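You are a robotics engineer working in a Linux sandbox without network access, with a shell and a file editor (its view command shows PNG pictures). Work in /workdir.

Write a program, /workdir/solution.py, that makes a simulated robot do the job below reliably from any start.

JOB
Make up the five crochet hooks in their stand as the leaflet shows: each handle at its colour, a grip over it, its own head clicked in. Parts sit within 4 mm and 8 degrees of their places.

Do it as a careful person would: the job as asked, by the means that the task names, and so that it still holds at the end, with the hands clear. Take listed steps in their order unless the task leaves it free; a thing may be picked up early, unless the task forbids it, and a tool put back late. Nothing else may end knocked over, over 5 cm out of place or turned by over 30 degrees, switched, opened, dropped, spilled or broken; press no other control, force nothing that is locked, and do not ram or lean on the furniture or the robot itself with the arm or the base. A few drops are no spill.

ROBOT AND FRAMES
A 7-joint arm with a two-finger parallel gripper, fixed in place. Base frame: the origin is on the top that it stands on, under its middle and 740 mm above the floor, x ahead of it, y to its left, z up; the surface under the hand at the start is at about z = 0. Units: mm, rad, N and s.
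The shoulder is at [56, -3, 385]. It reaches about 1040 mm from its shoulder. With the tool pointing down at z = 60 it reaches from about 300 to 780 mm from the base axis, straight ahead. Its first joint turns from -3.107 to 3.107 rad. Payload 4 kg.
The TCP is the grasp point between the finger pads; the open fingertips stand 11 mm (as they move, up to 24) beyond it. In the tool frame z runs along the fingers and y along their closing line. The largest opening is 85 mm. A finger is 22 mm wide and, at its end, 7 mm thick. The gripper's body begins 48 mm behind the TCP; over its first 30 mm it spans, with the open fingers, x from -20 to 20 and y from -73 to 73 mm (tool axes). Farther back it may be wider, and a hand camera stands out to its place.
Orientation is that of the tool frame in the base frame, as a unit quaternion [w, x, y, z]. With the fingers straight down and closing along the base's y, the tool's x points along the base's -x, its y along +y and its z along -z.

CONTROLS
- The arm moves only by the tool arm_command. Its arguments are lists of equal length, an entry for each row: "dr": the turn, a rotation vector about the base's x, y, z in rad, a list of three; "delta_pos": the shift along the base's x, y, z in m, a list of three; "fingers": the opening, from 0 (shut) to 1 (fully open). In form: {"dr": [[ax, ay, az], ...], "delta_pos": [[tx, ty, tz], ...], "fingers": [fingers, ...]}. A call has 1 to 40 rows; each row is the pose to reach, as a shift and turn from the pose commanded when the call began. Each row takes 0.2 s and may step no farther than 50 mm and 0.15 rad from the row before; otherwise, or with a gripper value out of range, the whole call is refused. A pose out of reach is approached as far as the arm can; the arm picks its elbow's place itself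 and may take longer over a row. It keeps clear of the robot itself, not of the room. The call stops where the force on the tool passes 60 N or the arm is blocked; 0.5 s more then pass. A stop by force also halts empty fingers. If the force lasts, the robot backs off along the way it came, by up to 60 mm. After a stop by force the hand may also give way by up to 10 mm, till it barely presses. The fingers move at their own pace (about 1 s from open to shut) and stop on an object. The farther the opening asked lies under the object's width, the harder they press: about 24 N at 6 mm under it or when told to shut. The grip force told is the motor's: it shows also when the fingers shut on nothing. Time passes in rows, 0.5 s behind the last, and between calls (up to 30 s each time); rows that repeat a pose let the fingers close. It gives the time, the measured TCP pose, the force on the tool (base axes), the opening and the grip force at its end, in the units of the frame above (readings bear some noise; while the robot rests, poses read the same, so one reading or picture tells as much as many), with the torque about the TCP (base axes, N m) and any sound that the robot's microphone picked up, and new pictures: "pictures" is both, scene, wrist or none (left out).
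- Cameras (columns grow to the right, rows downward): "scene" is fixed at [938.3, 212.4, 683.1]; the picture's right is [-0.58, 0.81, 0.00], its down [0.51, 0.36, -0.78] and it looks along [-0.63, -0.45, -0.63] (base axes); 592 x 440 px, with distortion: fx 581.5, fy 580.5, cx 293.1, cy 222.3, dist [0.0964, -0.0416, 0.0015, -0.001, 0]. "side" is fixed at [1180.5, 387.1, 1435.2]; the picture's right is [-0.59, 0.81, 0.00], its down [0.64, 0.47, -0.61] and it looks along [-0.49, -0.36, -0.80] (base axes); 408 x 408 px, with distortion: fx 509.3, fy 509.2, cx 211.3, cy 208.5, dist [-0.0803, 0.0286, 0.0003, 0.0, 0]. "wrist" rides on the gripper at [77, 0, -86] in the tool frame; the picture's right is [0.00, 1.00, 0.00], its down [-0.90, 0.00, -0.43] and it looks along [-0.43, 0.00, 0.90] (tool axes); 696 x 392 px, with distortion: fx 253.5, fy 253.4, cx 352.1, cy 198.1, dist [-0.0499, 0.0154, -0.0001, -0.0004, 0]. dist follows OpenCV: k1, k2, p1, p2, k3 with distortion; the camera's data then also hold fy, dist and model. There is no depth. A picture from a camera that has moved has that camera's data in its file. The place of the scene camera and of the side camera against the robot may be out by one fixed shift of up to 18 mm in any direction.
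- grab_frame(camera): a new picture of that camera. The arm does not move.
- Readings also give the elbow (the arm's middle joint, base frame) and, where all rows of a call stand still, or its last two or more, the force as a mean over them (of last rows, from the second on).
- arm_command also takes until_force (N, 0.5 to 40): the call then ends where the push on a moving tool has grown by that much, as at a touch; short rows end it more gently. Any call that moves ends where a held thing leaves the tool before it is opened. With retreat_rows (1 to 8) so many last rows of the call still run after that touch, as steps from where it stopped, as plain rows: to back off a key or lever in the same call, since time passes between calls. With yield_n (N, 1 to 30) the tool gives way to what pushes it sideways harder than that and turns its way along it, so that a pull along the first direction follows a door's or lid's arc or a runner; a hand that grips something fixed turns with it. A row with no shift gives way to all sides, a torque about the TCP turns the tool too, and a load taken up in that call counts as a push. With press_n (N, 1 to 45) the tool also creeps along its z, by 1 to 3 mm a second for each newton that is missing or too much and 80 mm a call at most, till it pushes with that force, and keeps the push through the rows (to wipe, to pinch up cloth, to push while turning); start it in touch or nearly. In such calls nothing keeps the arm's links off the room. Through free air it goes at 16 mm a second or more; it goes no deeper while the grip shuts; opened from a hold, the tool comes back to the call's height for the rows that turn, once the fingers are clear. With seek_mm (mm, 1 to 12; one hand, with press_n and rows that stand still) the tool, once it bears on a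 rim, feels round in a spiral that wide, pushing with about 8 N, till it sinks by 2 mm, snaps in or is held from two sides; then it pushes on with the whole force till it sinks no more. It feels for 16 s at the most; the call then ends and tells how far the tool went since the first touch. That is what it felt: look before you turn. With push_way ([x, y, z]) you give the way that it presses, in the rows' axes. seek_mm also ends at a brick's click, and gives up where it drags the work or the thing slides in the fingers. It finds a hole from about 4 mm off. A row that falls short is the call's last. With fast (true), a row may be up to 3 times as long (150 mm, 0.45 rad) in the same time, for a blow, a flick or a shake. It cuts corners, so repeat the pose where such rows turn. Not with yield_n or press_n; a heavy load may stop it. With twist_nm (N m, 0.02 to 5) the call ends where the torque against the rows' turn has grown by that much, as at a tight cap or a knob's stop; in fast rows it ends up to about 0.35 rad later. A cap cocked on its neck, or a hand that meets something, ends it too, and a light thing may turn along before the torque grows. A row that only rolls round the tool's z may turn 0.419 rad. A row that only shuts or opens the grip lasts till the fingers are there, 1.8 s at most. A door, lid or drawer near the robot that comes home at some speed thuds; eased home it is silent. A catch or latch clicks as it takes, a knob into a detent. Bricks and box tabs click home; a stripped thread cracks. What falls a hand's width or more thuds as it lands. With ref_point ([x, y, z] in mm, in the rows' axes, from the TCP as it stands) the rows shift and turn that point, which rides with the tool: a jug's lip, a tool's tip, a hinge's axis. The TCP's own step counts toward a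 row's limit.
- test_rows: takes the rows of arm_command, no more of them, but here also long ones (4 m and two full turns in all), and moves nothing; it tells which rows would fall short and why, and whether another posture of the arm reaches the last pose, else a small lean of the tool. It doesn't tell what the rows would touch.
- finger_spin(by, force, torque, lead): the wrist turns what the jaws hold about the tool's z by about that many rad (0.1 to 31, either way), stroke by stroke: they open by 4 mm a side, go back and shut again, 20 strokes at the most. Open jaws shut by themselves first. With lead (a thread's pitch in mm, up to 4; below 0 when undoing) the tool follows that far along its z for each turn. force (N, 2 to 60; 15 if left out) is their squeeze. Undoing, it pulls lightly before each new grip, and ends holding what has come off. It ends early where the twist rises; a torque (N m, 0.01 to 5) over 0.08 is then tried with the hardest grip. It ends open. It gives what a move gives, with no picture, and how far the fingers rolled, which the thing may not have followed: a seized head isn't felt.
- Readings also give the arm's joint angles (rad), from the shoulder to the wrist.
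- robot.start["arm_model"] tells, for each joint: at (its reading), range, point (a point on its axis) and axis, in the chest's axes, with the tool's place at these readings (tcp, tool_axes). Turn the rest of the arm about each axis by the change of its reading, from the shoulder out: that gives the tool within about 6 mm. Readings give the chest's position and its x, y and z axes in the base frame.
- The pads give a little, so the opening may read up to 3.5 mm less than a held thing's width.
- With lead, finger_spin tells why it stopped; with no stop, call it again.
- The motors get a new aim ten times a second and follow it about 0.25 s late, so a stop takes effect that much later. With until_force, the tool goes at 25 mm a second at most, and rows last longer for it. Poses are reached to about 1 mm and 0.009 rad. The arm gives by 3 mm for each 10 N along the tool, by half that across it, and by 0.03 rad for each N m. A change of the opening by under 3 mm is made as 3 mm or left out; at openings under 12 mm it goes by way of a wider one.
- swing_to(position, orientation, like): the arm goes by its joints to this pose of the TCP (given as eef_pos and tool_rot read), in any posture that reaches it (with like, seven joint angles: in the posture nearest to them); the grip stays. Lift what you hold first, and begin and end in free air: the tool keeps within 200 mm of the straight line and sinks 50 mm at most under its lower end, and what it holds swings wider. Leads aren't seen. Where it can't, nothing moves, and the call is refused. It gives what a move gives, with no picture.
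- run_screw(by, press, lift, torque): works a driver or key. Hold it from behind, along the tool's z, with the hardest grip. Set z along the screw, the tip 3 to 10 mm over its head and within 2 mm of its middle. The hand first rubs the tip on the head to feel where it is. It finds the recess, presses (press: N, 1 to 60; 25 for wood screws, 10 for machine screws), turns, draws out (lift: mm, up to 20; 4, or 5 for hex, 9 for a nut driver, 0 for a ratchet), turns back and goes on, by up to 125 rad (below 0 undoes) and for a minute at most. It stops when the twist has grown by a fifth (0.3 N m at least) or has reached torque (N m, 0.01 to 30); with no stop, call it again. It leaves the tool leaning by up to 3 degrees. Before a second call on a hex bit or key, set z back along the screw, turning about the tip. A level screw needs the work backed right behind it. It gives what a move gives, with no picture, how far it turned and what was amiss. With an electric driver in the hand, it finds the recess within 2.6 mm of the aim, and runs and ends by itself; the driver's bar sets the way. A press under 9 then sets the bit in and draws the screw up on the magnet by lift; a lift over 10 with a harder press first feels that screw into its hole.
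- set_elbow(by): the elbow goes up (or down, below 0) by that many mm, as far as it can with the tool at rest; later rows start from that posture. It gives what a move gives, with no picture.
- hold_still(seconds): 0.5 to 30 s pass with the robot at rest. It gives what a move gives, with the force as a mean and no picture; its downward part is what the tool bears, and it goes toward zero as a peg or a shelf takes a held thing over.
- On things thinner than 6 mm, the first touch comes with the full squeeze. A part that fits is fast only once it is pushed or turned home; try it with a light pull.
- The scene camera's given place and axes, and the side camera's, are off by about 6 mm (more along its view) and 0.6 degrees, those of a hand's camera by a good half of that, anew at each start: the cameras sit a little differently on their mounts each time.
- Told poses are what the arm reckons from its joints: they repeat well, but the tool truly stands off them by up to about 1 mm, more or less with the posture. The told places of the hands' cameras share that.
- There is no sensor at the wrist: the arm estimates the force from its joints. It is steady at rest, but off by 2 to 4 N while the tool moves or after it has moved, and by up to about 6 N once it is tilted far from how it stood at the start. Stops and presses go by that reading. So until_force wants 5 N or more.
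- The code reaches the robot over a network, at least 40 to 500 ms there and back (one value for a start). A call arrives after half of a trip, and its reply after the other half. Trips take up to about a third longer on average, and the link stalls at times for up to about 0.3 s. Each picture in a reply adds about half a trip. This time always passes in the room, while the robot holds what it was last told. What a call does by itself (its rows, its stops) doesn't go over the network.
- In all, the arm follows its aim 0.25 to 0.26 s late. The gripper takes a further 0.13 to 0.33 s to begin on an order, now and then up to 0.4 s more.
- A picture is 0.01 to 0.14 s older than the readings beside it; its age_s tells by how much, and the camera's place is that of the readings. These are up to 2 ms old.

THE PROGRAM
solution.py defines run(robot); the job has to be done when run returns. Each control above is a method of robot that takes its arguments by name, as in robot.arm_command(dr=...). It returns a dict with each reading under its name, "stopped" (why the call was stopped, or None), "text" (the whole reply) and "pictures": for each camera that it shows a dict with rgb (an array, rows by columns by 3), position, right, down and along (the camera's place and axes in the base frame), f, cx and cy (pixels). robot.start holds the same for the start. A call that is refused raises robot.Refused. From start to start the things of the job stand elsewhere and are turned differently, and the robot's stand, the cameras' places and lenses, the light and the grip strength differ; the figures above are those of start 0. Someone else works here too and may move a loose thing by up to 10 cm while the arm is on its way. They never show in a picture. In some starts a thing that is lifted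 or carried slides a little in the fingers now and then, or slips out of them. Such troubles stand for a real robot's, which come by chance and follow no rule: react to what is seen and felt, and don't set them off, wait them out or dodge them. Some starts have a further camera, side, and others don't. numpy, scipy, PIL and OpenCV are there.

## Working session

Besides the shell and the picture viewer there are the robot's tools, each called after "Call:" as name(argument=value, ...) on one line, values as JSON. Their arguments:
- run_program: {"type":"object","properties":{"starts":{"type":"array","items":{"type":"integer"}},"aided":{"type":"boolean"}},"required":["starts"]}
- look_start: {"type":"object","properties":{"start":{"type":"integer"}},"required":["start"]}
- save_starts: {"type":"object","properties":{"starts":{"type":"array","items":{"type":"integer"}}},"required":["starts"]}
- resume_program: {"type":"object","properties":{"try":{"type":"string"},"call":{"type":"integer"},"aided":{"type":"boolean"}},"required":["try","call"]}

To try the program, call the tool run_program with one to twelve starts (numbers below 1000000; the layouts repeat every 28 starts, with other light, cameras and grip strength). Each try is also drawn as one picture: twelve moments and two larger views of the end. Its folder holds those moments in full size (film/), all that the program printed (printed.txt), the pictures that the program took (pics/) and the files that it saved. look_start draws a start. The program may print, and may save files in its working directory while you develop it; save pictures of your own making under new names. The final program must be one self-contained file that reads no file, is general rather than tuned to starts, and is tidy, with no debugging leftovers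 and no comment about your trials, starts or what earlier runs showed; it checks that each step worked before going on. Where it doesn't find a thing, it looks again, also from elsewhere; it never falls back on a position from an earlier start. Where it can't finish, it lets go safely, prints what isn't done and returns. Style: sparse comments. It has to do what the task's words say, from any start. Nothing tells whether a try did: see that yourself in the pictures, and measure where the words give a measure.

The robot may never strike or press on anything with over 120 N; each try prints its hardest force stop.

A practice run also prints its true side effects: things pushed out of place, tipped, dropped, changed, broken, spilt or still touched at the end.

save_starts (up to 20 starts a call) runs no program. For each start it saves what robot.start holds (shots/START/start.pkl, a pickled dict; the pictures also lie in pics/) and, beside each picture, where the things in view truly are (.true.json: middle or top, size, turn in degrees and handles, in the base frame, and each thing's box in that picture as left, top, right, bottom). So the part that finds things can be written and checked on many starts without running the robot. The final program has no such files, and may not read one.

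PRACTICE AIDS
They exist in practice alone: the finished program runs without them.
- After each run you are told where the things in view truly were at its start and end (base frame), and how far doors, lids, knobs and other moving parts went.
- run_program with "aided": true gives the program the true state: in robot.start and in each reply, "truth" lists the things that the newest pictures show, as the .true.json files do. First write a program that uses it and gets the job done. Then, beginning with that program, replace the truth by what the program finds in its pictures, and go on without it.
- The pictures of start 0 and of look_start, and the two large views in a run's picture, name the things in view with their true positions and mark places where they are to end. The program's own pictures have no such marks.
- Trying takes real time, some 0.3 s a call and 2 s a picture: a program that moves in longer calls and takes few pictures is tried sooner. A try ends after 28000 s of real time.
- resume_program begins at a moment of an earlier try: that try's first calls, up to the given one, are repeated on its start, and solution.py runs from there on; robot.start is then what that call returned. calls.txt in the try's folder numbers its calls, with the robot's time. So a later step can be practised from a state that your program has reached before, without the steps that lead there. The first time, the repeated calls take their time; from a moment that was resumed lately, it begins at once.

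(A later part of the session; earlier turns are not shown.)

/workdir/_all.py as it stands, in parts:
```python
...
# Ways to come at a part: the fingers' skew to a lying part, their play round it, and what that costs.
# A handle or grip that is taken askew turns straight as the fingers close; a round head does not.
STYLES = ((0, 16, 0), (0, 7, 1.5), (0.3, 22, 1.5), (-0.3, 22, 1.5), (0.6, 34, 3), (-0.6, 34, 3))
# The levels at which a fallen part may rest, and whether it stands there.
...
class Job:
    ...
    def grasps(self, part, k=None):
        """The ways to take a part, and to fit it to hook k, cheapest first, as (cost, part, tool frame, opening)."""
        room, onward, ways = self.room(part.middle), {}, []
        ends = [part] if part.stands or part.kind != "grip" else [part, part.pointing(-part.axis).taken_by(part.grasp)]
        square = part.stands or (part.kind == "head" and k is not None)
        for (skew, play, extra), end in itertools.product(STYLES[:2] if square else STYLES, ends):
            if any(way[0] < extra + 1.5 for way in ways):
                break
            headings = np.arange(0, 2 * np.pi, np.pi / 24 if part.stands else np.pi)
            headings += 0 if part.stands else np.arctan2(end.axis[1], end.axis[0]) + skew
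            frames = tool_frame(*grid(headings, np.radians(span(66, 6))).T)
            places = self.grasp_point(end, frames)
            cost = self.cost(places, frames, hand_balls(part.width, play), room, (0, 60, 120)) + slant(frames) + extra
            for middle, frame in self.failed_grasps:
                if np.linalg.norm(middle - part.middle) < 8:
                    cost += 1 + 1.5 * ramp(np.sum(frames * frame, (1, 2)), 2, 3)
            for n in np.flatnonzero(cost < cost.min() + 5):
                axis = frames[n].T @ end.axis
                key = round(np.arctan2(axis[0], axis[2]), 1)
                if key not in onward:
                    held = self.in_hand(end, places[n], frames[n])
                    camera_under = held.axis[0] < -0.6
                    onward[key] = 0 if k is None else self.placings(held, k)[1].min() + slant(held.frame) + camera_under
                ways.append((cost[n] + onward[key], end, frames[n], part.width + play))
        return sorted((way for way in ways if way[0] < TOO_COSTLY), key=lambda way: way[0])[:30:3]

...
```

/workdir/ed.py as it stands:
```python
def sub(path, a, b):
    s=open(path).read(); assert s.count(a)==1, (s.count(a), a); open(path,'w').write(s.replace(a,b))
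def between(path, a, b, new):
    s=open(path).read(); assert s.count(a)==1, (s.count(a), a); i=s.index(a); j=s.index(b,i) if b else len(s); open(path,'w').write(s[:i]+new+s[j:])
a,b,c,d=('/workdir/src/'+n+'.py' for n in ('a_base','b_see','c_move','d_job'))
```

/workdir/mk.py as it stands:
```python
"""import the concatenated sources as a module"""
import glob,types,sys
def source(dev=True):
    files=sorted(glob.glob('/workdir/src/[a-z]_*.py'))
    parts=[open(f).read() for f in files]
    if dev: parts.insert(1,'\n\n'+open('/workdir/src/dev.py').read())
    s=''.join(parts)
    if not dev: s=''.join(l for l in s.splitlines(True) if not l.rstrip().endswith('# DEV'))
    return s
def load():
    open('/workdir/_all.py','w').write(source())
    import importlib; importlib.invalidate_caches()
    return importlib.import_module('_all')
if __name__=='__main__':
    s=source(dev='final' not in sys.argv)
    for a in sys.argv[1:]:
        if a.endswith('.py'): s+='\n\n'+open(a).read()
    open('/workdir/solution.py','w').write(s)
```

```bash
cd /workdir && cat > /tmp/e.py <<'EOF'
from ed import *
sub(d, '''square = part.stands or (part.kind == "head" and k is not None)''', '''square = part.stands or k is not None''')
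sub(d, '''# A handle or grip that is taken askew turns straight as the fingers close; a round head does not.
''', '''# A part that is taken askew may sit crooked in the fingers, so it is only set aside.
''')
EOF
python3 /tmp/e.py; python3 lint.py; python3 mk.py; cat mc.py
```

```text
unused def run
undefined set() 1703 lines
"""coverage of fallen poses: mc.py N seed"""
import mk,numpy as np,tr,types,sys,pickle,collections,time,os
A=mk.load(); A.log=lambda *a:None
LF=pickle.load(open('leaf.pkl','rb')) if os.path.exists('leaf.pkl') else {}
def job(i,kind,done):
    S=tr.start(i); T=tr.truth(i); j=A.Job(types.SimpleNamespace(start=S))
    st=[t for t in T if t['name']=='hook stand'][0]; j.stand=np.r_[st['centre'][:2],np.radians(st['yaw'])]
    if i not in LF:
        LF[i]=A.find_leaflet([A.View(p,gap=85 if n=='wrist' else None) for n,p in S['pictures'].items()],A.leaflet_guesses(j.stand))[0]; pickle.dump(LF,open('leaf.pkl','wb'))
    j.leaflet=LF[i]
    for t in T:
        w=t['name'].split()
        if w[-1]!='stand': j.loose.append(A.Part(w[-1],w[0] if w[-1]!='grip' else 'black',A.at(t['centre'],A.KINDS[w[-1]]['racked'])))
    for k in A.KINDS: j.note_rack(k)
    ks=list(A.KINDS); n=ks.index(kind)
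    for k in ks[:n]: j.fitted|={(k,m) for m in range(5)}
    j.loose=[p for p in j.loose if p.kind not in ks[:n]]
    mine=[p for p in j.loose if p.kind==kind]
    order=list(done); out=None
    for q,m in enumerate(order):
        p=[p for p in mine if p.colour in('black',A.COLOURS[m]) and p in j.loose][0]; j.loose.remove(p)
        if q<len(order)-1: j.fitted.add((kind,m))
    return j,p,m
def case(seed):
    rng=np.random.default_rng(seed); i=int(rng.integers(28)); kind=rng.choice(list(A.KINDS))
    try: j,p,k=job(i,kind,rng.permutation(5)[:rng.integers(1,6)])
    except IndexError: return None
    room=j.room(); goal=j.in_hook(kind,k).foot
    for _ in range(200):
        xy=p.foot+rng.uniform(0,1.05)*(goal-p.foot)+rng.normal(0,35,3); yaw=rng.uniform(0,6.28)
        z=0
        for cx,cy,a,hu,hv,top in j.boxes():
            if (abs((xy-(cx,cy,0))@A.about(2,a))[:2]<(hu,hv)).all(): z=top
        if z and rng.random()<0.7: continue
        f=A.Part(kind,p.colour,(0,0,0)).pointing(A.directions(0,yaw)); f=f.moved(A.at(xy,z+f.radius+0.2)-f.middle)
        if room.clearance(f.balls(),np.zeros(3))>=-0.3: break
    if z==0 and rng.random()<0.6:
        side=np.cross(A.UP,f.axis)
        for d in range(0,90):
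            if room.clearance(f.balls(),side)<-0.3:
                for _ in range(60):
                    g=[f.pointing(A.turn(s*A.UP)@f.axis).moved(e*side) for s in(0.03,-0.03) for e in (0.6,)]
                    g=[h for h in g if room.clearance(h.balls(),np.zeros(3))>=-0.3]
                    if not g or rng.random()<0.02: break
                    f=g[0]; side=A.unit(np.cross(A.UP,f.axis))
                break
            f=f.moved(side)
    j.loose.append(f); return j,f,k,z,i
def judge(j,f,k):
    if j.grasps(f,k): return 'direct'
    w=j.any_grasps(f)
    if w: return 'aside%d'%w[0][1].grasp
    return free(j,f)
def free(j,f):
    s=j.stroke(f)
    return 'STUCK' if s is None else 'roll' if abs(np.linalg.norm(s[2])%10-4)>1e-6 and abs(np.linalg.norm(s[2])-70)>1e-6 else 'shove'
if __name__=='__main__':
    C=collections.Counter(); bad=[]
    for s in range(int(sys.argv[2]),int(sys.argv[2])+int(sys.argv[1])):
        c=case(s)
        if c is None: continue
        j,f,k,z,i=c; r=judge(j,f,k); C[f.kind,z,r]+=1
        if r=='STUCK': bad.append(s)
    for key in sorted({k[:2] for k in C}): print(str(key[0]),int(key[1]),{k[2]:v for k,v in sorted(C.items()) if k[:2]==key})
    print(bad)
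```

```bash
cd /workdir && ls && cat mc.py && grep -n "square" src/*.py
```

```text
_all.py
bias.py
cal.pkl
cam.py
dl.sh
dl2.py
ds.py
e1.py
ed.py
ex.py
exp1.py
exp2.py
exp3.py
exp4.py
exp5.py
ft.py
ft2.py
ft3.py
fv.py
gu.py
hd.py
held.pkl
kin.py
leaf.pkl
lg.sh
lib0.py
lint.py
low.py
ly.py
mc.py
mk.py
mont.py
pics
pv.py
pv2.py
pv3.py
runs
shots
sl.py
sl2.py
sol_015.py
sol_022.py
sol_028.py
sol_029.py
sol_030.py
solution.py
src
src_bak_014
src_bak_023
src_bak_028
src_bak_029
src_bak_030
st.py
start0
sun.py
sv.py
t1.py
t10.py
t11.py
t12.py
t13.py
t14.py
t15.py
t16.py
t17.py
t18.py
t19.py
t2.py
t20.py
t21.py
t22.py
t23.py
t3.py
t4.py
t5.py
t6.py
t7.py
t8.py
t9.py
tb.py
tr.py
v
vv.py
"""coverage of fallen poses: mc.py N seed"""
import mk,numpy as np,tr,types,sys,pickle,collections,time,os
A=mk.load(); A.log=lambda *a:None
LF=pickle.load(open('leaf.pkl','rb')) if os.path.exists('leaf.pkl') else {}
def job(i,kind,done):
    S=tr.start(i); T=tr.truth(i); j=A.Job(types.SimpleNamespace(start=S))
    st=[t for t in T if t['name']=='hook stand'][0]; j.stand=np.r_[st['centre'][:2],np.radians(st['yaw'])]
    if i not in LF:
        LF[i]=A.find_leaflet([A.View(p,gap=85 if n=='wrist' else None) for n,p in S['pictures'].items()],A.leaflet_guesses(j.stand))[0]; pickle.dump(LF,open('leaf.pkl','wb'))
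    j.leaflet=LF[i]
    for t in T:
        w=t['name'].split()
        if w[-1]!='stand': j.loose.append(A.Part(w[-1],w[0] if w[-1]!='grip' else 'black',A.at(t['centre'],A.KINDS[w[-1]]['racked'])))
    for k in A.KINDS: j.note_rack(k)
    ks=list(A.KINDS); n=ks.index(kind)
    for k in ks[:n]: j.fitted|={(k,m) for m in range(5)}
    j.loose=[p for p in j.loose if p.kind not in ks[:n]]
    mine=[p for p in j.loose if p.kind==kind]
    order=list(done); out=None
    for q,m in enumerate(order):
        p=[p for p in mine if p.colour in('black',A.COLOURS[m]) and p in j.loose][0]; j.loose.remove(p)
        if q<len(order)-1: j.fitted.add((kind,m))
    return j,p,m
def case(seed):
    rng=np.random.default_rng(seed); i=int(rng.integers(28)); kind=rng.choice(list(A.KINDS))
    try: j,p,k=job(i,kind,rng.permutation(5)[:rng.integers(1,6)])
    except IndexError: return None
    room=j.room(); goal=j.in_hook(kind,k).foot
    for _ in range(200):
        xy=p.foot+rng.uniform(0,1.05)*(goal-p.foot)+rng.normal(0,35,3); yaw=rng.uniform(0,6.28)
        z=0
        for cx,cy,a,hu,hv,top in j.boxes():
            if (abs((xy-(cx,cy,0))@A.about(2,a))[:2]<(hu,hv)).all(): z=top
        if z and rng.random()<0.7: continue
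        f=A.Part(kind,p.colour,(0,0,0)).pointing(A.directions(0,yaw)); f=f.moved(A.at(xy,z+f.radius+0.2)-f.middle)
        if room.clearance(f.balls(),np.zeros(3))>=-0.3: break
    if z==0 and rng.random()<0.6:
        side=np.cross(A.UP,f.axis)
        for d in range(0,90):
            if room.clearance(f.balls(),side)<-0.3:
                for _ in range(60):
                    g=[f.pointing(A.turn(s*A.UP)@f.axis).moved(e*side) for s in(0.03,-0.03) for e in (0.6,)]
                    g=[h for h in g if room.clearance(h.balls(),np.zeros(3))>=-0.3]
                    if not g or rng.random()<0.02: break
                    f=g[0]; side=A.unit(np.cross(A.UP,f.axis))
                break
            f=f.moved(side)
    j.loose.append(f); return j,f,k,z,i
def judge(j,f,k):
    if j.grasps(f,k): return 'direct'
    w=j.any_grasps(f)
    if w: return 'aside%d'%w[0][1].grasp
    return free(j,f)
def free(j,f):
    s=j.stroke(f)
    return 'STUCK' if s is None else 'roll' if abs(np.linalg.norm(s[2])%10-4)>1e-6 and abs(np.linalg.norm(s[2])-70)>1e-6 else 'shove'
if __name__=='__main__':
    C=collections.Counter(); bad=[]
    for s in range(int(sys.argv[2]),int(sys.argv[2])+int(sys.argv[1])):
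        c=case(s)
        if c is None: continue
        j,f,k,z,i=c; r=judge(j,f,k); C[f.kind,z,r]+=1
        if r=='STUCK': bad.append(s)
    for key in sorted({k[:2] for k in C}): print(str(key[0]),int(key[1]),{k[2]:v for k,v in sorted(C.items()) if k[:2]==key})
    print(bad)
src/a_base.py:9:from scipy.optimize import least_squares
src/b_see.py:171:    x = least_squares(errors, home, x_scale=spread, loss="soft_l1").x
src/d_job.py:342:        square = part.stands or k is not None
src/d_job.py:343:        for (skew, play, extra), end in itertools.product(STYLES[:2] if square else STYLES, ends):
```

```bash
cd /workdir && cat src/d_job.py
```

```text
# ---------------------------------------------------------------- the job

LOOKOUT, PAD, TOO_COSTLY = 310.0, 6.0, 12.0
# Per kind: the foot's height in its rack, in the finished hook and when only dropped into it, how deep it goes in,
# the opening that holds it, and the likeness that needs no nearer look.
# A grip that is squeezed flat won't go over a handle.
KINDS = dict(handle=dict(racked=6, fitted=12, dropped=12, depth=22, hold=0, sure=0.5),
             grip=dict(racked=0, fitted=58.3, dropped=58.3, depth=39.7, hold=18, sure=0.42),
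             head=dict(racked=10, fitted=86, dropped=93.3, depth=12, hold=0, sure=0.6))
# Ways to come at a part: the fingers' skew to a lying part, their play round it, and what that costs.
# A part that is taken askew may sit crooked in the fingers, so it is only set aside.
STYLES = ((0, 16, 0), (0, 7, 1.5), (0.3, 22, 1.5), (-0.3, 22, 1.5), (0.6, 34, 3), (-0.6, 34, 3))
# The levels at which a fallen part may rest, and whether it stands there.
FALLS = (((0, 7, 14, RACK_TOP), False), ((STAND[2],), False), ((0, RACK_TOP, STAND[2]), True))
# Where to try next after a miss, from the measured place: ahead of the hand and to its side.
TRIES = ((0, 0), (0, 0), (2, 0), (-2, 0), (0, 1.6), (0, -1.6), (4, 0), (-4, 0), (6, 0), (-6, 0))


def slant(frames):
    """The cost of holding the tool away from straight down."""
    angle = np.arccos(np.clip(-frames[..., 2, 2], -1, 1))
    return angle + 0.9 * angle ** 2


class Job:
    def __init__(self, robot):
        self.arm, self.fix = Arm(robot), np.zeros(6)
        self.stand = self.leaflet = self.view = None
        self.held, self.taken_at, self.setbacks = None, None, 0
        self.racks, self.fitted, self.loose, self.ruled_out, self.failed_grasps = {}, set(), [], [], []

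    # ---- what is where

    def in_hook(self, kind, k, colour=None, state="fitted"):
        foot = at(carry(self.stand, HOLES)[k], KINDS[kind][state])
        return Part(kind, colour or ("black" if kind == "grip" else COLOURS[k]), foot, sunk=STAND[2] - foot[2] + 1)

    def open_hooks(self, kind):
        """The hooks that are ready for a part of this kind."""
        under = list(itertools.takewhile(kind.__ne__, KINDS))
        return [k for k in range(5) if (kind, k) not in self.fitted and all((u, k) in self.fitted for u in under)]

    def parts(self, but_at=None):
        """The known parts, but for those at a place."""
        parts = self.loose + [self.in_hook(*key) for key in self.fitted]
        return [part for part in parts if but_at is None or level_distance(part.middle, but_at) > 6]

    def boxes(self):
        return list(self.racks.values()) + ([] if self.stand is None else [(*self.stand, *STAND)])

    def wedge(self):
        return [] if self.leaflet is None else [leaflet_wedge(self.leaflet)]

    def room(self, but_at=None):
        posts = [post for part in self.parts(but_at) for post in part.posts()
                 if but_at is None or level_distance(post, but_at) < 170]
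        return Room(posts, self.boxes(), self.leaflet)

    def balls(self, gap):
        balls = hand_balls(gap)
        return balls if self.held is None else np.r_[balls, self.held.balls()]

    def hidden(self, view, parts, point=None):
        """The pixels in which the hand, what it holds or other things may hide what is at a point, or the stand."""
        solids = []
        if point is not None:
            parts = [p for p in parts if level_distance(p.middle, view.place) < level_distance(point, view.place) + 5]
            solids = [block(*box) for box in self.boxes()] + self.wedge()
            solids = [solid for solid in solids if view.may_hide(solid, point)]
        if self.held is not None:
            parts = parts + [self.held.moved(*view.tool())]
        return np.maximum(view.hand_mask(), view.masked(solids + [solid for p in parts for solid in p.solids()], 2))

    # ---- looking round

    def look(self, p=None, frame=None):
        down = p is not None and p[2] < self.arm.p[2] - 5
        if self.arm.move(p, frame, picture=True, **(dict(until_force=12) if down else {})):
            raise Trouble("the hand was stopped on its way")
        self.view = View(self.arm.reply["pictures"]["wrist"], self.fix, self.arm.gap)
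        keepview(self)  # DEV
        return self.view

    def look_from(self, xy, z, heading):
        """A picture from the handiest pose near the one asked for."""
        shoulder = self.arm.model.shoulder
        out = at(xy, 0) - at(shoulder, 0)
        aim = at(shoulder + unit(out) * np.clip(np.linalg.norm(out), 300, 680), z)
        inward, swerve = grid(span(120, 20), span(0.6, 0.15)).T
        places, frames = aim - inward[:, None] * unit(out), tool_frame(heading + swerve, 0 * swerve)
        room, balls = self.room(), self.balls(self.arm.opening)
        if self.stand is not None and self.racks:
            room.boxes.append((*self.stand, 115, 12, 160))
        cost = self.arm.strain(places, frames, [0]) + abs(inward) / 40 + 3 * abs(swerve)
        cost[room.clearance(balls, places, frames) < 12] = np.inf
        for k in np.argsort(cost)[:3]:
            if np.isfinite(cost[k]):
                with contextlib.suppress(Trouble):
                    self.arm.travel(places[k], frames[k], room, balls)
                    return [self.look()]
        return []

    def stand_axes(self):
        """Along the stand away from the robot, across it away from the leaflet, and the latter's heading."""
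        along = about(2, self.stand[2])[:, 0]
        along = along * np.sign(along @ (at(self.stand, 0) - self.arm.model.shoulder))
        across = np.cross(UP, along)
        if self.leaflet is not None and across @ about(2, self.leaflet[2])[:, 1] > 0:
            across = -across
        return along, across, np.arctan2(across[1], across[0])

    def spot_stand(self, views):
        """Finds the stand roughly, leaving out its drawings on the leaflet once that is known."""
        found = [find_stand(view, np.maximum(view.hand_mask(), view.masked(self.wedge(), 0))) for view in views]
        found = [f for f in found if f[1] > 0.33 and (self.stand is None or level_distance(f[0], self.stand) < 160)]
        if found:
            self.stand = max(found, key=lambda f: f[1])[0]
        return bool(found)

    def find_stand_again(self):
        views = self.look_at(self.stand)
        if not self.spot_stand(views):
            views += self.tour()
            if not self.spot_stand(views):
                raise Trouble("the stand is nowhere to be seen")
        self.stand = fit_stand(views, self.stand, [self.hidden(view, self.parts()) for view in views])[0]
        log("stand again", self.stand)  # DEV

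    def begin(self):
        """Finds the stand and the leaflet, learns how the hand's camera sits, and finds the parts."""
        arm = self.arm
        first = [View(picture, gap=arm.gap if name == "wrist" else None)
                 for name, picture in arm.reply["pictures"].items()]
        arm.opening = 0
        arm.move(at(arm.p, max(arm.p[2], LOOKOUT)))
        ahead = arm.model.bearing(arm.p)
        for bearing in ahead + np.array([0, 0.8, -0.8, 1.6, -1.6, 2.4, -2.4, np.pi]):
            if self.spot_stand(first):
                break
            first += self.look_from(arm.model.shoulder + 520 * about(2, bearing)[:, 0], LOOKOUT + 60, bearing)
        if self.stand is None:
            raise Trouble("the stand is nowhere to be seen")
        leaflet, score = find_leaflet(first, leaflet_guesses(self.stand))
        self.leaflet = leaflet if score > 0.3 else None
        views = self.tour()
        if not self.spot_stand(views):
            raise Trouble("the stand is nowhere to be seen")
        self.fix, self.stand = calibrate(views, self.stand)
        self.spot_leaflet(views)
        heading = self.stand_axes()[2]
        for z, swerve in ((190, np.pi), (190, np.pi / 2), (190, 0), (140, 0)):
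            views += self.look_from(self.stand, z, heading + swerve)
        self.fix, self.stand = calibrate(views, self.stand)
        log("calibrated", self.fix[:3], np.degrees(self.fix[3:]), self.stand, self.leaflet)  # DEV
        self.take_stock(views)

    def look_round(self, near=None):
        """Finds everything anew, with a nearer look at one place."""
        self.arm.opening = self.arm.opening if self.held else 0
        views = self.tour()
        if self.spot_stand(views):
            self.stand = fit_stand(views, self.stand, [self.hidden(v, self.parts()) for v in views])[0]
        if near is not None:
            views += self.look_at(near)
        self.check_hooks(views)
        self.take_stock(views)

    def look_at(self, xy, heights=(230, LOOKOUT)):
        """Pictures of a place from two sides, each from the first of the heights that is free."""
        headings = self.stand_axes()[2] + np.array([np.pi, 0])
        return [view for heading in headings
                for view in next(filter(None, (self.look_from(xy, z, heading) for z in heights)), [])]

    def tour(self):
        along, across, heading = self.stand_axes()
        stops = ((0, 0, 0), (170, 110, 0), (-170, 110, np.pi), (0, 0, np.pi))
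        views = [view for u, v, swerve in stops
                 for view in self.look_from(at(self.stand, 0) + u * along + v * across, LOOKOUT, heading + swerve)]
        if not views:
            raise Trouble("the hand's camera can't be brought over the stand")
        return views

    def spot_leaflet(self, views):
        guesses = leaflet_guesses(self.stand)
        if self.leaflet is not None:
            views = views + self.look_from(carry(self.leaflet, [(0, -20, 0)])[0], LOOKOUT, self.leaflet[2] + np.pi / 2)
            guesses = self.leaflet + grid(span(30, 10), span(30, 10), span(0.08, 0.04))
        leaflet, score = find_leaflet(views, guesses)
        log("leaflet", self.leaflet, leaflet, score)  # DEV
        if score > 0.4:
            self.leaflet = leaflet

    def search(self, kind, colour, views, count, levels, standing):
        """The best places for a part that stands or lies at one of some levels, over all the top round the stand."""
        part = Part(kind, colour, (0, 0, 0))
        solids = [solid for other in self.parts() for solid in other.solids()] + self.wedge()
        if max(levels) < STAND[2]:
            solids.append(block(*self.stand, *STAND))
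        elif colour in COLOURS:
            solids.append(carry(self.stand, LABELS[COLOURS.index(colour)] + grid([-19, 19], [-10, 10], [0])))
        masks = [np.maximum(view.hand_mask(), view.masked(solids, 0)) for view in views]
        if standing:
            height, axes, spread = part.centre, UP[None], (4, 4, 0.01, 0.01, 0.01)
        else:
            height, spread = part.radius, (3, 4, 4, 0.15, 0.15)
            axes = about(2, np.arange(0, np.pi if kind == "grip" else 2 * np.pi, np.pi / 12))[..., 0]
        places = grid(span(600, 4), span(600, 4), np.add(levels, height))
        places = places[np.hypot(*places.T[:2]) < 600] + at(self.stand, 0)
        free = self.room().clearance(POINT, places)
        guesses = candidates(part, places[(free > 3) & (free < height + 16)], axes, views, masks, count + 4)
        found = [fit_part(guess, views, masks, spread, (3, 2, 2)) for guess in guesses]
        found = [(share * best_shift(guess, views, masks, 0)[1], guess) for guess, share in found]
        log("search", kind, colour, levels, standing, [(round(float(s), 2), p.middle.round().tolist()) for s, p in found if s > 0.2])  # DEV
        return sorted(found, key=lambda f: -f[0])

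    def examine(self, part):
        """A fallen part's pose from near pictures, or None. After some setbacks a faint likeness will do."""
        views = self.look_at(part.middle, (130, 190, 230, LOOKOUT))
        masks = [self.hidden(view, self.parts(), part.middle) for view in views]
        found, score = fit_fallen(part, views, masks) if views else (part, 0)
        log("examine", part, "share %.2f score %.2f" % (score, score), found.middle, found.axis)  # DEV
        for view, mask in zip(views, masks): show(self, view, found, mask)  # DEV
        if score > (0.2 if self.setbacks < 6 else 0.1):
            return found
        self.ruled_out.append(part.middle)
        return None

    def wanted(self):
        """The parts that are neither fitted nor found, as (kind, colour, how many)."""
        known = [(part.kind, part.colour) for part in self.parts()]
        needs = [(kind, colour, 1) for kind in ("handle", "head") for colour in COLOURS] + [("grip", "black", 5)]
        return [(kind, colour, n - known.count((kind, colour))) for kind, colour, n in needs
                if n > known.count((kind, colour))]

    def take_stock(self, views):
        """Finds the loose parts; while some are missing, looks from farther round the stand."""
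        along, across, heading = self.stand_axes()
        farther = [(-300, -60), (300, -60), (-150, 280), (250, 280), (-450, 120), (450, 120), (0, -120)]
        self.loose, self.ruled_out = [], []
        while True:
            self.find_loose(views)
            if not self.wanted() or not farther:
                return
            u, v = farther.pop(0)
            place = at(self.stand, 0) + u * along + v * across
            views = views + self.look_from(place, LOOKOUT, heading + np.pi * (v < 0))

    def find_loose(self, views):
        """Looks for the wanted parts as they were laid out, then in the hooks, then wherever they may have fallen."""
        doubtful = []
        for kind, colour, count in self.wanted():
            for score, part in self.search(kind, colour, views, count, [KINDS[kind]["racked"]], True)[:count]:
                if score > KINDS[kind]["sure"] and self.may_be_racked(part):
                    self.loose.append(part)
                else:
                    doubtful.append((score, part))
            self.note_rack(kind)
        for kind, colour, count in self.wanted():
            dropped = [self.in_hook(kind, k, colour, "dropped") for k in self.open_hooks(kind)]
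            self.loose += [part for part in dropped if self.shows(part, views) > 0.5][:count]
        self.find_fallen(views, doubtful)

    def find_fallen(self, views, doubtful=()):
        for kind, colour, count in self.wanted():
            found = [f for f in doubtful if (f[1].kind, f[1].colour) == (kind, colour)]
            found += [f for fall in FALLS for f in self.search(kind, colour, views, count, *fall)]
            faintest = 0.25 if kind == "grip" else 0.16
            guesses = [part for score, part in sorted(found, key=lambda f: -f[0])
                       if score > faintest and all(np.linalg.norm(part.middle - place) > 6 for place in self.ruled_out)]
            for guess in guesses[:count + 2]:
                if count and all(np.linalg.norm(guess.middle - part.middle) > 15 for part in self.loose):
                    part = self.examine(guess)
                    self.loose += [part] if part else []
                    count -= bool(part)
< truncated lines 277-485 >
...share = fit_part(guess, [view], [mask], (1.5, 1.5, 0.1, 0.001, 0.001))
            log("top share %.2f" % share, handle.point(86) - top)  # DEV
            show(self, view, handle, mask)  # DEV
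            handle = handle if share > 0.3 else grip and guess
        log("handle top at", handle and handle.point(86) - seat)  # DEV
        return handle and at(handle.point(handle.top), seat[2])

    def viewpoint(self, mouth, frame):
        """A place near the opening from which the held part doesn't hide it."""
        ring, over = circle(0, 9)[:, 0] + mouth, mouth - frame @ self.held.foot
        ahead = unit(np.cross(frame[:, 1], UP))
        room, balls, best = self.room(mouth), self.balls(self.arm.gap), []
        for rise, aside in grid((24, 36, 50), (0, 15, -15, 30, -30, 45, -45)):
            p = over + rise * UP + aside * ahead
            view = self.view.imagined(p, frame, self.fix, self.arm.gap)
            covered = sample(self.hidden(view, []), view.project(ring), 1.0).mean()
            tight = room.clearance(balls, p, frame) < 6 or np.isinf(self.arm.strain(p[None], frame[None], [0])[0])
            best.append((100 * covered + 0.3 * rise + 0.4 * abs(aside) + 1000 * tight, len(best), p))
        return min(best)[2]

    def line_up(self, k):
        """Brings the held part over its place and measures both; gives the TCP's pose with the part seated."""
        arm, kind = self.arm, self.held.kind
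        for just_seen in (False, True):
            frames, costs = self.placings(self.held, k)
            if np.isinf(costs.min()):
                raise Trouble(f"there is no way to fit {self.held} as it is held")
            frame = frames[np.argmin(costs + 0.15 * (3 - np.sum(frames * arm.frame, (1, 2))))]
            mouth = self.in_hook(kind, k).point(KINDS[kind]["depth"])
            near = self.viewpoint(mouth, frame)
            high = at(near, max(near[2] + 20, 125 - (frame @ self.held.foot)[2]))
            if level_distance(arm.p, near) > 55 or np.sum(frame * arm.frame) < 2.9:
                arm.travel(high, frame, self.room(), self.balls(arm.gap))
            self.check_grasp()
            if self.see_stand(self.look(at(high, max(high[2], arm.p[2])), frame)) or just_seen:
                break
            self.find_stand_again()
        first, view = self.view, self.look(near)
        self.see_held([first, view])
        self.see_stand(view)
        seat = self.see_seat(view, kind, k)
        if seat is None:
            raise Trouble(f"the {COLOURS[k]} handle is not in its place")
        frame = upright(UP, frame[:, 1]) @ self.held.frame.T
        return seat - frame @ self.held.foot, frame

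    def push(self, p, force):
        """Goes down to p; tells how far the tool stays above it."""
        self.arm.move(p, step=2, rest=2, until_force=force)
        return self.arm.here[2] - p[2]

    def insert(self, p, frame):
        """One try to put the held part in, with the TCP at p; tells whether it went in."""
        arm, kind = self.arm, self.held.kind
        depth = KINDS[kind]["depth"]
        arm.move(at(p, max(arm.p[2], p[2] + depth + 5)), frame)
        if arm.move(p + (depth + 5) * UP, rest=1, until_force=10):
            return False
        lag = self.push(p + (depth - dict(handle=6, grip=7, head=4)[kind]) * UP, 12)
        log("ENTER", kind, "lag %.1f" % lag)  # DEV
        if lag > dict(handle=2.7, grip=1.6, head=1.7)[kind] and not self.clicked():
            return False
        if kind == "head":
            self.click(p)
            return True
        # A grip that has missed is pushed up through the light hold without much force.
        if kind == "grip" and self.see_held([self.look()]) > 3.5:
            return False
        short = self.push(p - 2 * UP, 14) - 2
        log("HOME", kind, "short %.1f" % short)  # DEV
        return short < depth / 2

    def clicked(self):
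        return "snap" in self.arm.heard

    def click(self, p):
        """Pushes a head on until it clicks. The arm gives way, so it is sent beyond p."""
        for beyond in (7, 11, 15, 19):
            if not self.clicked():
                self.push(p - beyond * UP, 30)
                log("HOME head", "short %.1f" % (self.arm.here[2] - p[2]), self.arm.heard)  # DEV

    def fit(self, k):
        """Puts the part that was just taken into hook k, and lets go of it."""
        arm, kind = self.arm, self.held.kind
        part, foot = self.in_hook(kind, k), self.held.moved(arm.p, arm.frame).foot
        arm.heard = ""
        # A head whose pin is in already would pull the whole hook out if it were lifted.
        if kind == "head" and level_distance(foot, part.foot) < 4 and foot[2] < KINDS[kind]["dropped"] + 3:
            p = arm.p + (part.foot[2] - foot[2]) * UP
            self.click(p)
        else:
            self.lift()
            p = self.bring_in(k)
        arm.move(at(p, arm.here[2] + 0.5))
        self.let_go()
        if kind == "head" and not self.clicked():
            raise Trouble(f"{part} has not clicked in")
        self.fitted.add((kind, k))
        found = self.close_in(part, self.look(arm.p + 50 * UP), self.parts(part.foot), 3)
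        log("FITTED", kind, k, found and found.middle - part.middle)  # DEV
        if found is None or level_distance(found.middle, part.middle) > 4:
            raise Trouble(f"{part} does not show in its place")
        self.failed_grasps.pop()

    def bring_in(self, k):
        """Tries at and round the measured place until the held part goes in; gives the TCP's place for that."""
        arm, kind = self.arm, self.held.kind
        tries, shortfalls, rise = list(TRIES[:4] if kind == "grip" else TRIES), {}, 0
        while tries:
            aside = tries.pop(0)
            p, frame = self.line_up(k)
            p = p + upright(UP, frame[:, 1]) @ at(aside, rise)
            if self.insert(p, frame):
                return p
            self.check_grasp()
            shortfalls[aside] = arm.here[2] - p[2] - (KINDS[kind]["dropped"] - KINDS[kind]["fitted"])
            log("MISS", kind, k, aside, rise, shortfalls[aside])  # DEV
            arm.move(at(p, max(arm.here[2], p[2] + KINDS[kind]["depth"]) + 12), step=10)
            # A head that sinks much deeper at one place has met the hole there, and hangs lower than it looks.
            deepest = min(shortfalls, key=shortfalls.get)
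            if kind == "head" and not rise and max(shortfalls.values()) > shortfalls[deepest] + 2.5:
                tries, rise = [deepest] + tries, shortfalls[deepest]
        raise Trouble(f"{self.held} does not go into its place")

    def let_go(self):
        self.arm.fingers(self.held.width + 11)
        self.held = None
        self.arm.move(self.arm.p + 20 * UP, step=10)

    def put_back(self):
        """Sets what the hand holds down where it was taken, or else as low as can be where it is."""
        arm, (p, frame) = self.arm, self.taken_at
        try:
            arm.travel(p + 120 * UP, frame, self.room(), self.balls(arm.gap))
        except Trouble:
            way = arm.p - np.arange(0, arm.p[2] + 100, 2)[:, None] * UP
            p = way[np.argmax(self.room().clearance(self.balls(arm.gap), way, arm.frame) < 2)]
        arm.move(p, rest=1, until_force=8)
        self.let_go()
        arm.move(arm.p + 100 * UP)

    def back_off(self):
        arm = self.arm
        if self.held is not None and not self.holding():
            self.held = None
        if self.held is None and arm.opening < 20:
            arm.fingers(max(arm.gap + 10, 20))
        arm.move(at(arm.p, max(arm.p[2], min(arm.p[2] + 130, 260))), step=20)
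        if self.held is not None:
            self.put_back()

    # ---- freeing a part that can't be taken as it lies

    def set_aside(self, ways, k):
        """Takes a part in any way and lays it down in the open, to be taken anew; tells where."""
        self.take(ways)
        self.lift()
        arm, room, options = self.arm, self.room(), []
        spots = carry(self.stand, grid(span(260, 20), span(100, 20), [15]))
        scope = np.minimum(room.clearance(POINT, spots, floor=-100), 70) - 0.1 * abs(np.hypot(*spots.T[:2]) - 500)
        for _ in range(4):
            spot = spots[scope.argmax()]
            scope[np.linalg.norm(spots - spot, axis=1) < 70] = -np.inf
            for frame in about(2, np.arange(0, 2 * np.pi, np.pi / 6)) @ arm.frame:
                part = self.held.moved(np.zeros(3), frame)
                part = part.moved(at(spot - part.middle, 0.5 - np.min(part.balls() @ (0, 0, 1, -1))))
                p = self.grasp_point(part, frame)
                cost = self.cost(p[None], frame[None], hand_balls(arm.gap, 11), room, (0, 60, 120))[0]
                if np.isfinite(cost) and room.clearance(part.balls(), np.zeros(3), floor=-100) > 5:
                    options += [(cost + way[0], p, frame) for way in self.grasps(part.taken_by(0), k)[:1]]
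        if options:
            self.taken_at = min(options, key=lambda option: option[0])[1:]
        log("ASIDE", self.held, len(options), self.taken_at[0], min([o[0] for o in options] + [99]))  # DEV
        self.put_back()
        return self.taken_at[0]

    def ways_out(self, part):
        """The ways along and across a lying part, each with how far it has to go to be taken; the nearest first."""
        room, balls = self.room(part.middle), part.balls()
        ways = dict(enumerate(directions(0, np.arctan2(part.axis[1], part.axis[0]) + np.arange(4) * np.pi / 2)))
        for distance in range(10, 200, 10):
            for n, way in list(ways.items()):
                if room.clearance(balls, distance * way + 2 * UP) < -2:
                    del ways[n]
                elif self.any_grasps(part.moved(distance * way)):
                    yield ways.pop(n), distance

    @staticmethod
    def shoves(part, way, distance):
        """Strokes of the shut fingertips that push a part from behind, as their starts, tool frames and shifts."""
        headings = np.arctan2(way[1], way[0]) + np.arange(4) * np.pi / 2
        heading, tilt, aside = grid(headings, span(0.84, 0.14), span(7, 3.5)).T
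        frames, rear = tool_frame(heading, tilt), -part.radius
        if abs(way @ part.axis) > 0.5:
            rear = min((part.point(h) - part.middle) @ way for h in (0, BULK[part.kind][-1][1]))
        facing = way @ frames
        back = abs(facing) @ (11, 7.5, 0) + 4 + 2 * part.radius * np.maximum(-facing[:, 2], 0) / np.cos(tilt)
        rise = 3.5 - part.radius + 11 * abs(np.sin(tilt))
        tips = part.middle + np.c_[rear - back, aside, rise] @ np.array([way, np.cross(UP, way), UP])
        return tips - tip_reach(0) * frames[..., 2], frames, np.tile(min(distance + 14, 70) * way, (len(tilt), 1))

    @staticmethod
    def rolls(part, way):
        """The like, for strokes that press on a part and roll it."""
        headings = np.arctan2(way[1], way[0]) + np.array([0, np.pi])
        heading, tilt, lead = grid(headings, span(0.42, 0.07), range(-7, 9, 3)).T
        frames = tool_frame(heading, tilt)
        down = frames[..., 2]
        ahead = unit(way - (down @ way)[:, None] * down)
        starts = part.point(20) - (part.radius + tip_reach(0)) * down - lead[:, None] * ahead
        return starts - 2.5 * UP, frames, (lead[:, None] + 10) * (way + ahead)

    def stroke(self, part):
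        """The best stroke that brings a lying part nearer to the open, or None."""
        room, balls, options = self.room(part.middle), hand_balls(0), []
        for way, distance in self.ways_out(part):
            strokes = [self.shoves(part, way, distance)]
            if abs(way @ part.axis) < 0.5:
                strokes.append(self.rolls(part, way))
            for starts, frames, shifts in strokes:
                cost = np.max([self.cost(starts + share * shifts, frames, balls, room, (0, 60))
                               for share in np.linspace(0, 1, 5)], 0)
                cost += slant(frames) + distance * (0.5 / np.linalg.norm(shifts, axis=1) + 0.03)
                n = cost.argmin()
                if np.isfinite(cost[n]):
                    options.append((cost[n], starts[n], frames[n], shifts[n]))
        return min(options, key=lambda option: option[0])[1:] if options else None

    def nudge(self, part):
        """Moves a lying part toward the open; tells about where it is then."""
        arm, stroke = self.arm, None if part.stands else self.stroke(part)
        log("ROLL", part, part.middle, part.axis, stroke and (stroke[0], stroke[2], np.degrees(np.arcsin(stroke[1][2, 0]))))  # DEV
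        if stroke is None:
            raise Trouble(f"{part} can't be got at")
        start, frame, shift = stroke
        arm.opening = 0
        arm.travel(start + 100 * UP, frame, self.room(), self.balls(0))
        if arm.move(start + 9 * UP, rest=1, until_force=12):
            raise Trouble(f"the hand met something on its way to {part}")
        self.push(start, 9)
        arm.move(arm.p + shift, step=3, rest=2, until_force=14)
        arm.move(arm.p + 100 * UP)
        self.loose.remove(part)
        return part.middle + shift / 2

    # ---- all of it

    def missing(self):
        return [(kind, k) for kind in KINDS for k in range(5) if (kind, k) not in self.fitted]

    def advance(self, kind):
        """Fits the part of a kind that is easiest to take, or else frees one; tells whether one was fitted."""
        parts = list(self.next_parts(kind))
        if not parts:
            raise Trouble(f"a {kind} is nowhere to be seen")
        options = [(ways, k) for part, k in parts if (ways := self.grasps(part, k))]
        if options:
            ways, k = min(options, key=lambda option: option[0][0][0])
            self.take(ways)
            self.fit(k)
            return True
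        part, k = parts[self.setbacks % len(parts)]
        ways = self.any_grasps(part)
        place = self.set_aside(ways, k) if ways else self.nudge(part)
        self.find_fallen(self.look_at(place) or self.tour())
        return False

    def work(self):
        self.begin()
        for _ in range(120):
            if not self.missing():
                self.look_round()
            if not self.missing() or self.setbacks >= 24:
                return
            self.arm.lost_at = None
            try:
                self.setbacks = 0 if self.advance(self.missing()[0][0]) else self.setbacks + 1
            except Trouble as trouble:
                log("TROUBLE", trouble)  # DEV
                print(f"Looking round again: {trouble}.")
                self.setbacks += 3
                near = self.arm.here if self.arm.lost_at is None else self.arm.lost_at
                self.back_off()
                self.look_round(near)


def run(robot):
    job = Job(robot)
    try:
        job.work()
    except (Trouble, robot.Refused) as trouble:
        print("Stopped:", trouble)
        job.back_off()
    for kind, k in job.missing():
        print(f"Not done: the {kind} of the {COLOURS[k]} hook.")
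```

```bash
cd /workdir && sed -n 272,490p src/d_job.py
```

```text
            for guess in guesses[:count + 2]:
                if count and all(np.linalg.norm(guess.middle - part.middle) > 15 for part in self.loose):
                    part = self.examine(guess)
                    self.loose += [part] if part else []
                    count -= bool(part)
            self.note_rack(kind)
        log("missing", self.wanted())  # DEV

    def may_be_racked(self, part):
        if part.kind not in self.racks:
            return True
        x, y, yaw, *half, _ = self.racks[part.kind]
        return (abs((part.foot - (x, y, 0)) @ about(2, yaw))[:2] < np.subtract(half, 14)).all()

    def note_rack(self, kind):
        xy = np.array([part.foot[:2] for part in self.loose if part.kind == kind and part.stands])
        if kind != "grip" and len(xy) == 5:
            _, sizes, ways = np.linalg.svd(xy - xy.mean(0))
            if sizes[1] < 6:
                self.racks[kind] = (*xy.mean(0), np.arctan2(ways[0, 1], ways[0, 0]), 125, 26, RACK_TOP)

    def shows(self, part, views):
        """How well the pictures show a part in a hook. From straight above, a handle's top looks like a head."""
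        views = [view for view in views if unit(view.place - part.middle)[2] < 0.975] or views
        score = best_shift(part, views, [self.hidden(view, self.parts(part.foot), part.middle) for view in views], 3)[1]
        log("check", part, part.foot, "%.2f" % score)  # DEV
        return score

    def check_hooks(self, views):
        """Forgets, from the top down, the fitted parts that the pictures don't show in their places."""
        for k in range(5):
            for kind in [kind for kind in reversed(KINDS) if (kind, k) in self.fitted]:
                if self.shows(self.in_hook(kind, k), views) > 0.3:
                    break
                self.fitted.remove((kind, k))

    # ---- taking a part

    def cost(self, places, frames, balls, room, rises):
        cost = self.arm.strain(places, frames, rises)
        open_ = np.flatnonzero(np.isfinite(cost))
        if len(open_):
            free = room.clearance(balls, places[open_], frames[open_])
            cost[open_] += np.where(free > 2, 4 * ramp(free, 7, 2) + ramp(free, 25, 5) ** 2, np.inf)
        return cost

    def grasp_point(self, part, frames):
        """Where the TCP goes to take a part, for an array of tool frames.

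        The fingertips stay clear of the part's lower end, which has to go into its place, and of what it lies on.
        """
        def extent(way):
            return PAD * (frames[..., 2] @ way) + 11 * abs(frames[..., 0] @ way) + 1.5

        lowest = -np.inf if part.grasp else part.profile[0, 0]
        point = part.point(np.maximum(part.grasp_height, lowest + extent(-part.axis))[..., None])
        rise = 0 if part.stands else np.maximum(extent(-UP) - np.minimum(part.radius, point[..., 2]), 0)[..., None]
        return point + rise * UP - (tip_reach(part.width) - PAD) * frames[..., 2]

    def placings(self, held, k):
        """The tool frames that hold a part upright over its hook, and what each costs."""
        frames = about(2, np.arange(0, 2 * np.pi, np.pi / 24)) @ held.frame.T
        foot = self.in_hook(held.kind, k).foot
        balls = hand_balls(held.width, 10)
        return frames, self.cost(foot - frames @ held.foot, frames, balls, self.room(foot), (0, 45, 90))

    def grasps(self, part, k=None):
        """The ways to take a part, and to fit it to hook k, cheapest first, as (cost, part, tool frame, opening)."""
        room, onward, ways = self.room(part.middle), {}, []
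        ends = [part] if part.stands or part.kind != "grip" else [part, part.pointing(-part.axis).taken_by(part.grasp)]
        square = part.stands or k is not None
        for (skew, play, extra), end in itertools.product(STYLES[:2] if square else STYLES, ends):
            if any(way[0] < extra + 1.5 for way in ways):
                break
            headings = np.arange(0, 2 * np.pi, np.pi / 24 if part.stands else np.pi)
            headings += 0 if part.stands else np.arctan2(end.axis[1], end.axis[0]) + skew
            frames = tool_frame(*grid(headings, np.radians(span(66, 6))).T)
            places = self.grasp_point(end, frames)
            cost = self.cost(places, frames, hand_balls(part.width, play), room, (0, 60, 120)) + slant(frames) + extra
            for middle, frame in self.failed_grasps:
                if np.linalg.norm(middle - part.middle) < 8:
                    cost += 1 + 1.5 * ramp(np.sum(frames * frame, (1, 2)), 2, 3)
            for n in np.flatnonzero(cost < cost.min() + 5):
                axis = frames[n].T @ end.axis
                key = round(np.arctan2(axis[0], axis[2]), 1)
                if key not in onward:
                    held = self.in_hand(end, places[n], frames[n])
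                    camera_under = held.axis[0] < -0.6
                    onward[key] = 0 if k is None else self.placings(held, k)[1].min() + slant(held.frame) + camera_under
                ways.append((cost[n] + onward[key], end, frames[n], part.width + play))
        return sorted((way for way in ways if way[0] < TOO_COSTLY), key=lambda way: way[0])[:30:3]

    def any_grasps(self, part):
        """The ways to take a part by any place, cheapest first."""
        ways = []
        for grasp in range(1 if part.stands else len(SHAPES[part.kind]["grasps"])):
            ways += [(cost + 0.3 * grasp, *rest) for cost, *rest in self.grasps(part.taken_by(grasp))]
        return sorted(ways, key=lambda way: way[0])

    @staticmethod
    def in_hand(part, p, frame):
        """A part as the closed fingers will hold it, in the tool frame."""
        axis = unit(frame.T @ part.axis * (1, 0, 1))
        foot = frame.T @ (part.point(part.grasp_height) - p) * (1, 0, 1) - part.grasp_height * axis
        return Part(part.kind, part.colour, foot, upright(axis, np.array([0, 1.0, 0])), grasp=part.grasp)

    def close_in(self, part, view, others, radius):
        """A part's place anew from a near picture, or None where it isn't about there."""
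        mask = self.hidden(view, others, part.middle)
        shift, score = best_shift(part, [view], [mask], radius)
        lean = 0.015 if part.kind == "handle" else 0.003
        spread = (3, 3, 0.2, lean, lean) if part.stands else (0.3, 3, 3, 0.1, 0.01)
        fits = [fit_part(guess, [view], [mask], spread, (6, 4, 3, 2, 2)) for guess in (part, part.moved(shift))]
        found, share = max(fits, key=lambda f: f[1])
        log("close_in", part, "score %.2f share %.2f" % (score, share), found.middle - part.middle, np.degrees(found.axis[:2]))  # DEV
        show(self, view, found, mask)  # DEV
        return found if min(score, share) > 0.15 and score * share > 0.1 else None

    def next_parts(self, kind):
        """The loose parts of a kind that can be fitted now, each with its hook."""
        for part in self.loose:
            hooks = [k for k in self.open_hooks(kind) if part.kind == kind and part.colour in ("black", COLOURS[k])]
            if hooks:
                yield part, min(hooks, key=lambda k: level_distance(self.in_hook(kind, k).foot, part.foot))

    def take(self, ways):
        """Closes the fingers on a part, in the first of the ways that is in reach."""
        arm = self.arm
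        for _, part, frame, opening in ways:
            with contextlib.suppress(Trouble):
                arm.travel(self.grasp_point(part, frame) + 120 * UP, frame, self.room(), self.balls(arm.opening))
                log("GRASP", part, part.grasp or "", part.middle, "cost %.2f tilt %.0f opening %.0f" % (_, np.degrees(np.arcsin(frame[2, 0])), opening))  # DEV
                if arm.can_reach(self.grasp_point(part, frame)):
                    break
        else:
            raise Trouble(f"{part} is out of reach")
        self.failed_grasps.append((part.middle, frame))
        arm.opening = opening
        others, found = self.parts(part.middle), part
        for rise, radius in ((120, 18), (40, 6)):
            found = self.close_in(found, self.look(self.grasp_point(found, frame) + rise * UP), others, radius)
            if found is None:
                raise Trouble(f"{part} is no longer where it was")
        p = self.grasp_point(found, frame)
        if arm.move(p, rest=1, until_force=12):
            raise Trouble(f"the hand met something on its way to {part}")
        for _ in range(3):
            arm.fingers(KINDS[part.kind]["hold"])
            arm.move(rest=2)
            log("closed", arm.gap, arm.reply["gripper_force"])  # DEV
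            if arm.gap < part.width + 1 or arm.reply["gripper_force"] > 2:
                break
            arm.fingers(opening - 3)
        if arm.gap > part.width + (6 if part.kind == "handle" else 2):
            arm.fingers(opening)
            raise Trouble(f"the fingers did not close well on {part}")
        self.loose = [other for other in self.loose if other in others]
        self.held, self.taken_at, arm.lost_at = self.in_hand(found, p, frame), (p, frame), None
        self.check_grasp()

    def lift(self):
        self.arm.move(self.arm.p + 25 * UP, step=8)
        self.arm.move(self.arm.p + 95 * UP)
        self.check_grasp()

    def holding(self):
        if self.held.kind == "grip":
            return self.arm.reply["gripper_force"] > 1.2 or self.arm.gap > KINDS["grip"]["hold"] + 0.6
        return self.arm.gap > self.held.width - 5

    def check_grasp(self):
        if not self.holding():
            part, self.held = self.held, None
            raise Trouble(f"{part} is not in the hand")

    # ---- fitting a part

    def see_held(self, views):
        """Follows the held part where it has slid in the fingers; tells how far up that was."""
        self.check_grasp()
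        slid = slide(self.held, views)
        # A head that is taken to hang lower than it does would not be felt to miss its hole.
        if self.held.kind == "head" and slid < 0:
            slid = min(slid + 4, 0)
        self.held = self.held.moved(slid * self.held.axis)
        return slid

    def see_stand(self, view):
        """Follows a small shift of the stand in a near picture; tells whether it can be where it was."""
        hidden = self.hidden(view, self.parts())
        pose, share = fit_stand([view], self.stand, [hidden])
        in_sight, agreeing = labels_seen(view, pose, hidden)
        log("stand", "labels %.2f share %.2f sight %.2f" % (agreeing, share, in_sight), (pose - self.stand) * (1, 1, 57.3))  # DEV
        if in_sight < 0.15:
            return True
        if share < 0.5 or agreeing < 0.35 or abs(carry(pose, HOLES) - carry(self.stand, HOLES)).max() > 4:
            return False
        self.stand = pose
        return True

    def see_seat(self, view, kind, k):
        """Where the part's foot has to go, from the handle that takes it; or None."""
        seat, handle = self.in_hook(kind, k).foot, self.in_hook("handle", k)
        if kind == "handle":
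            return seat
        others = self.parts(seat)
        if kind == "grip":
            handle = self.close_in(handle, view, others, 4.5)
        else:
            grip = self.close_in(self.in_hook("grip", k), view, others, 4.5)
            top = handle.point(handle.top) if grip is None else grip.point(grip.top)
            guess = Part("handle", handle.colour, at(top, handle.foot[2]), sunk=84)
            mask = self.hidden(view, others, top)
            handle, share = fit_part(guess, [view], [mask], (1.5, 1.5, 0.1, 0.001, 0.001))
            log("top share %.2f" % share, handle.point(86) - top)  # DEV
            show(self, view, handle, mask)  # DEV
            handle = handle if share > 0.3 else grip and guess
        log("handle top at", handle and handle.point(86) - seat)  # DEV
        return handle and at(handle.point(handle.top), seat[2])
```

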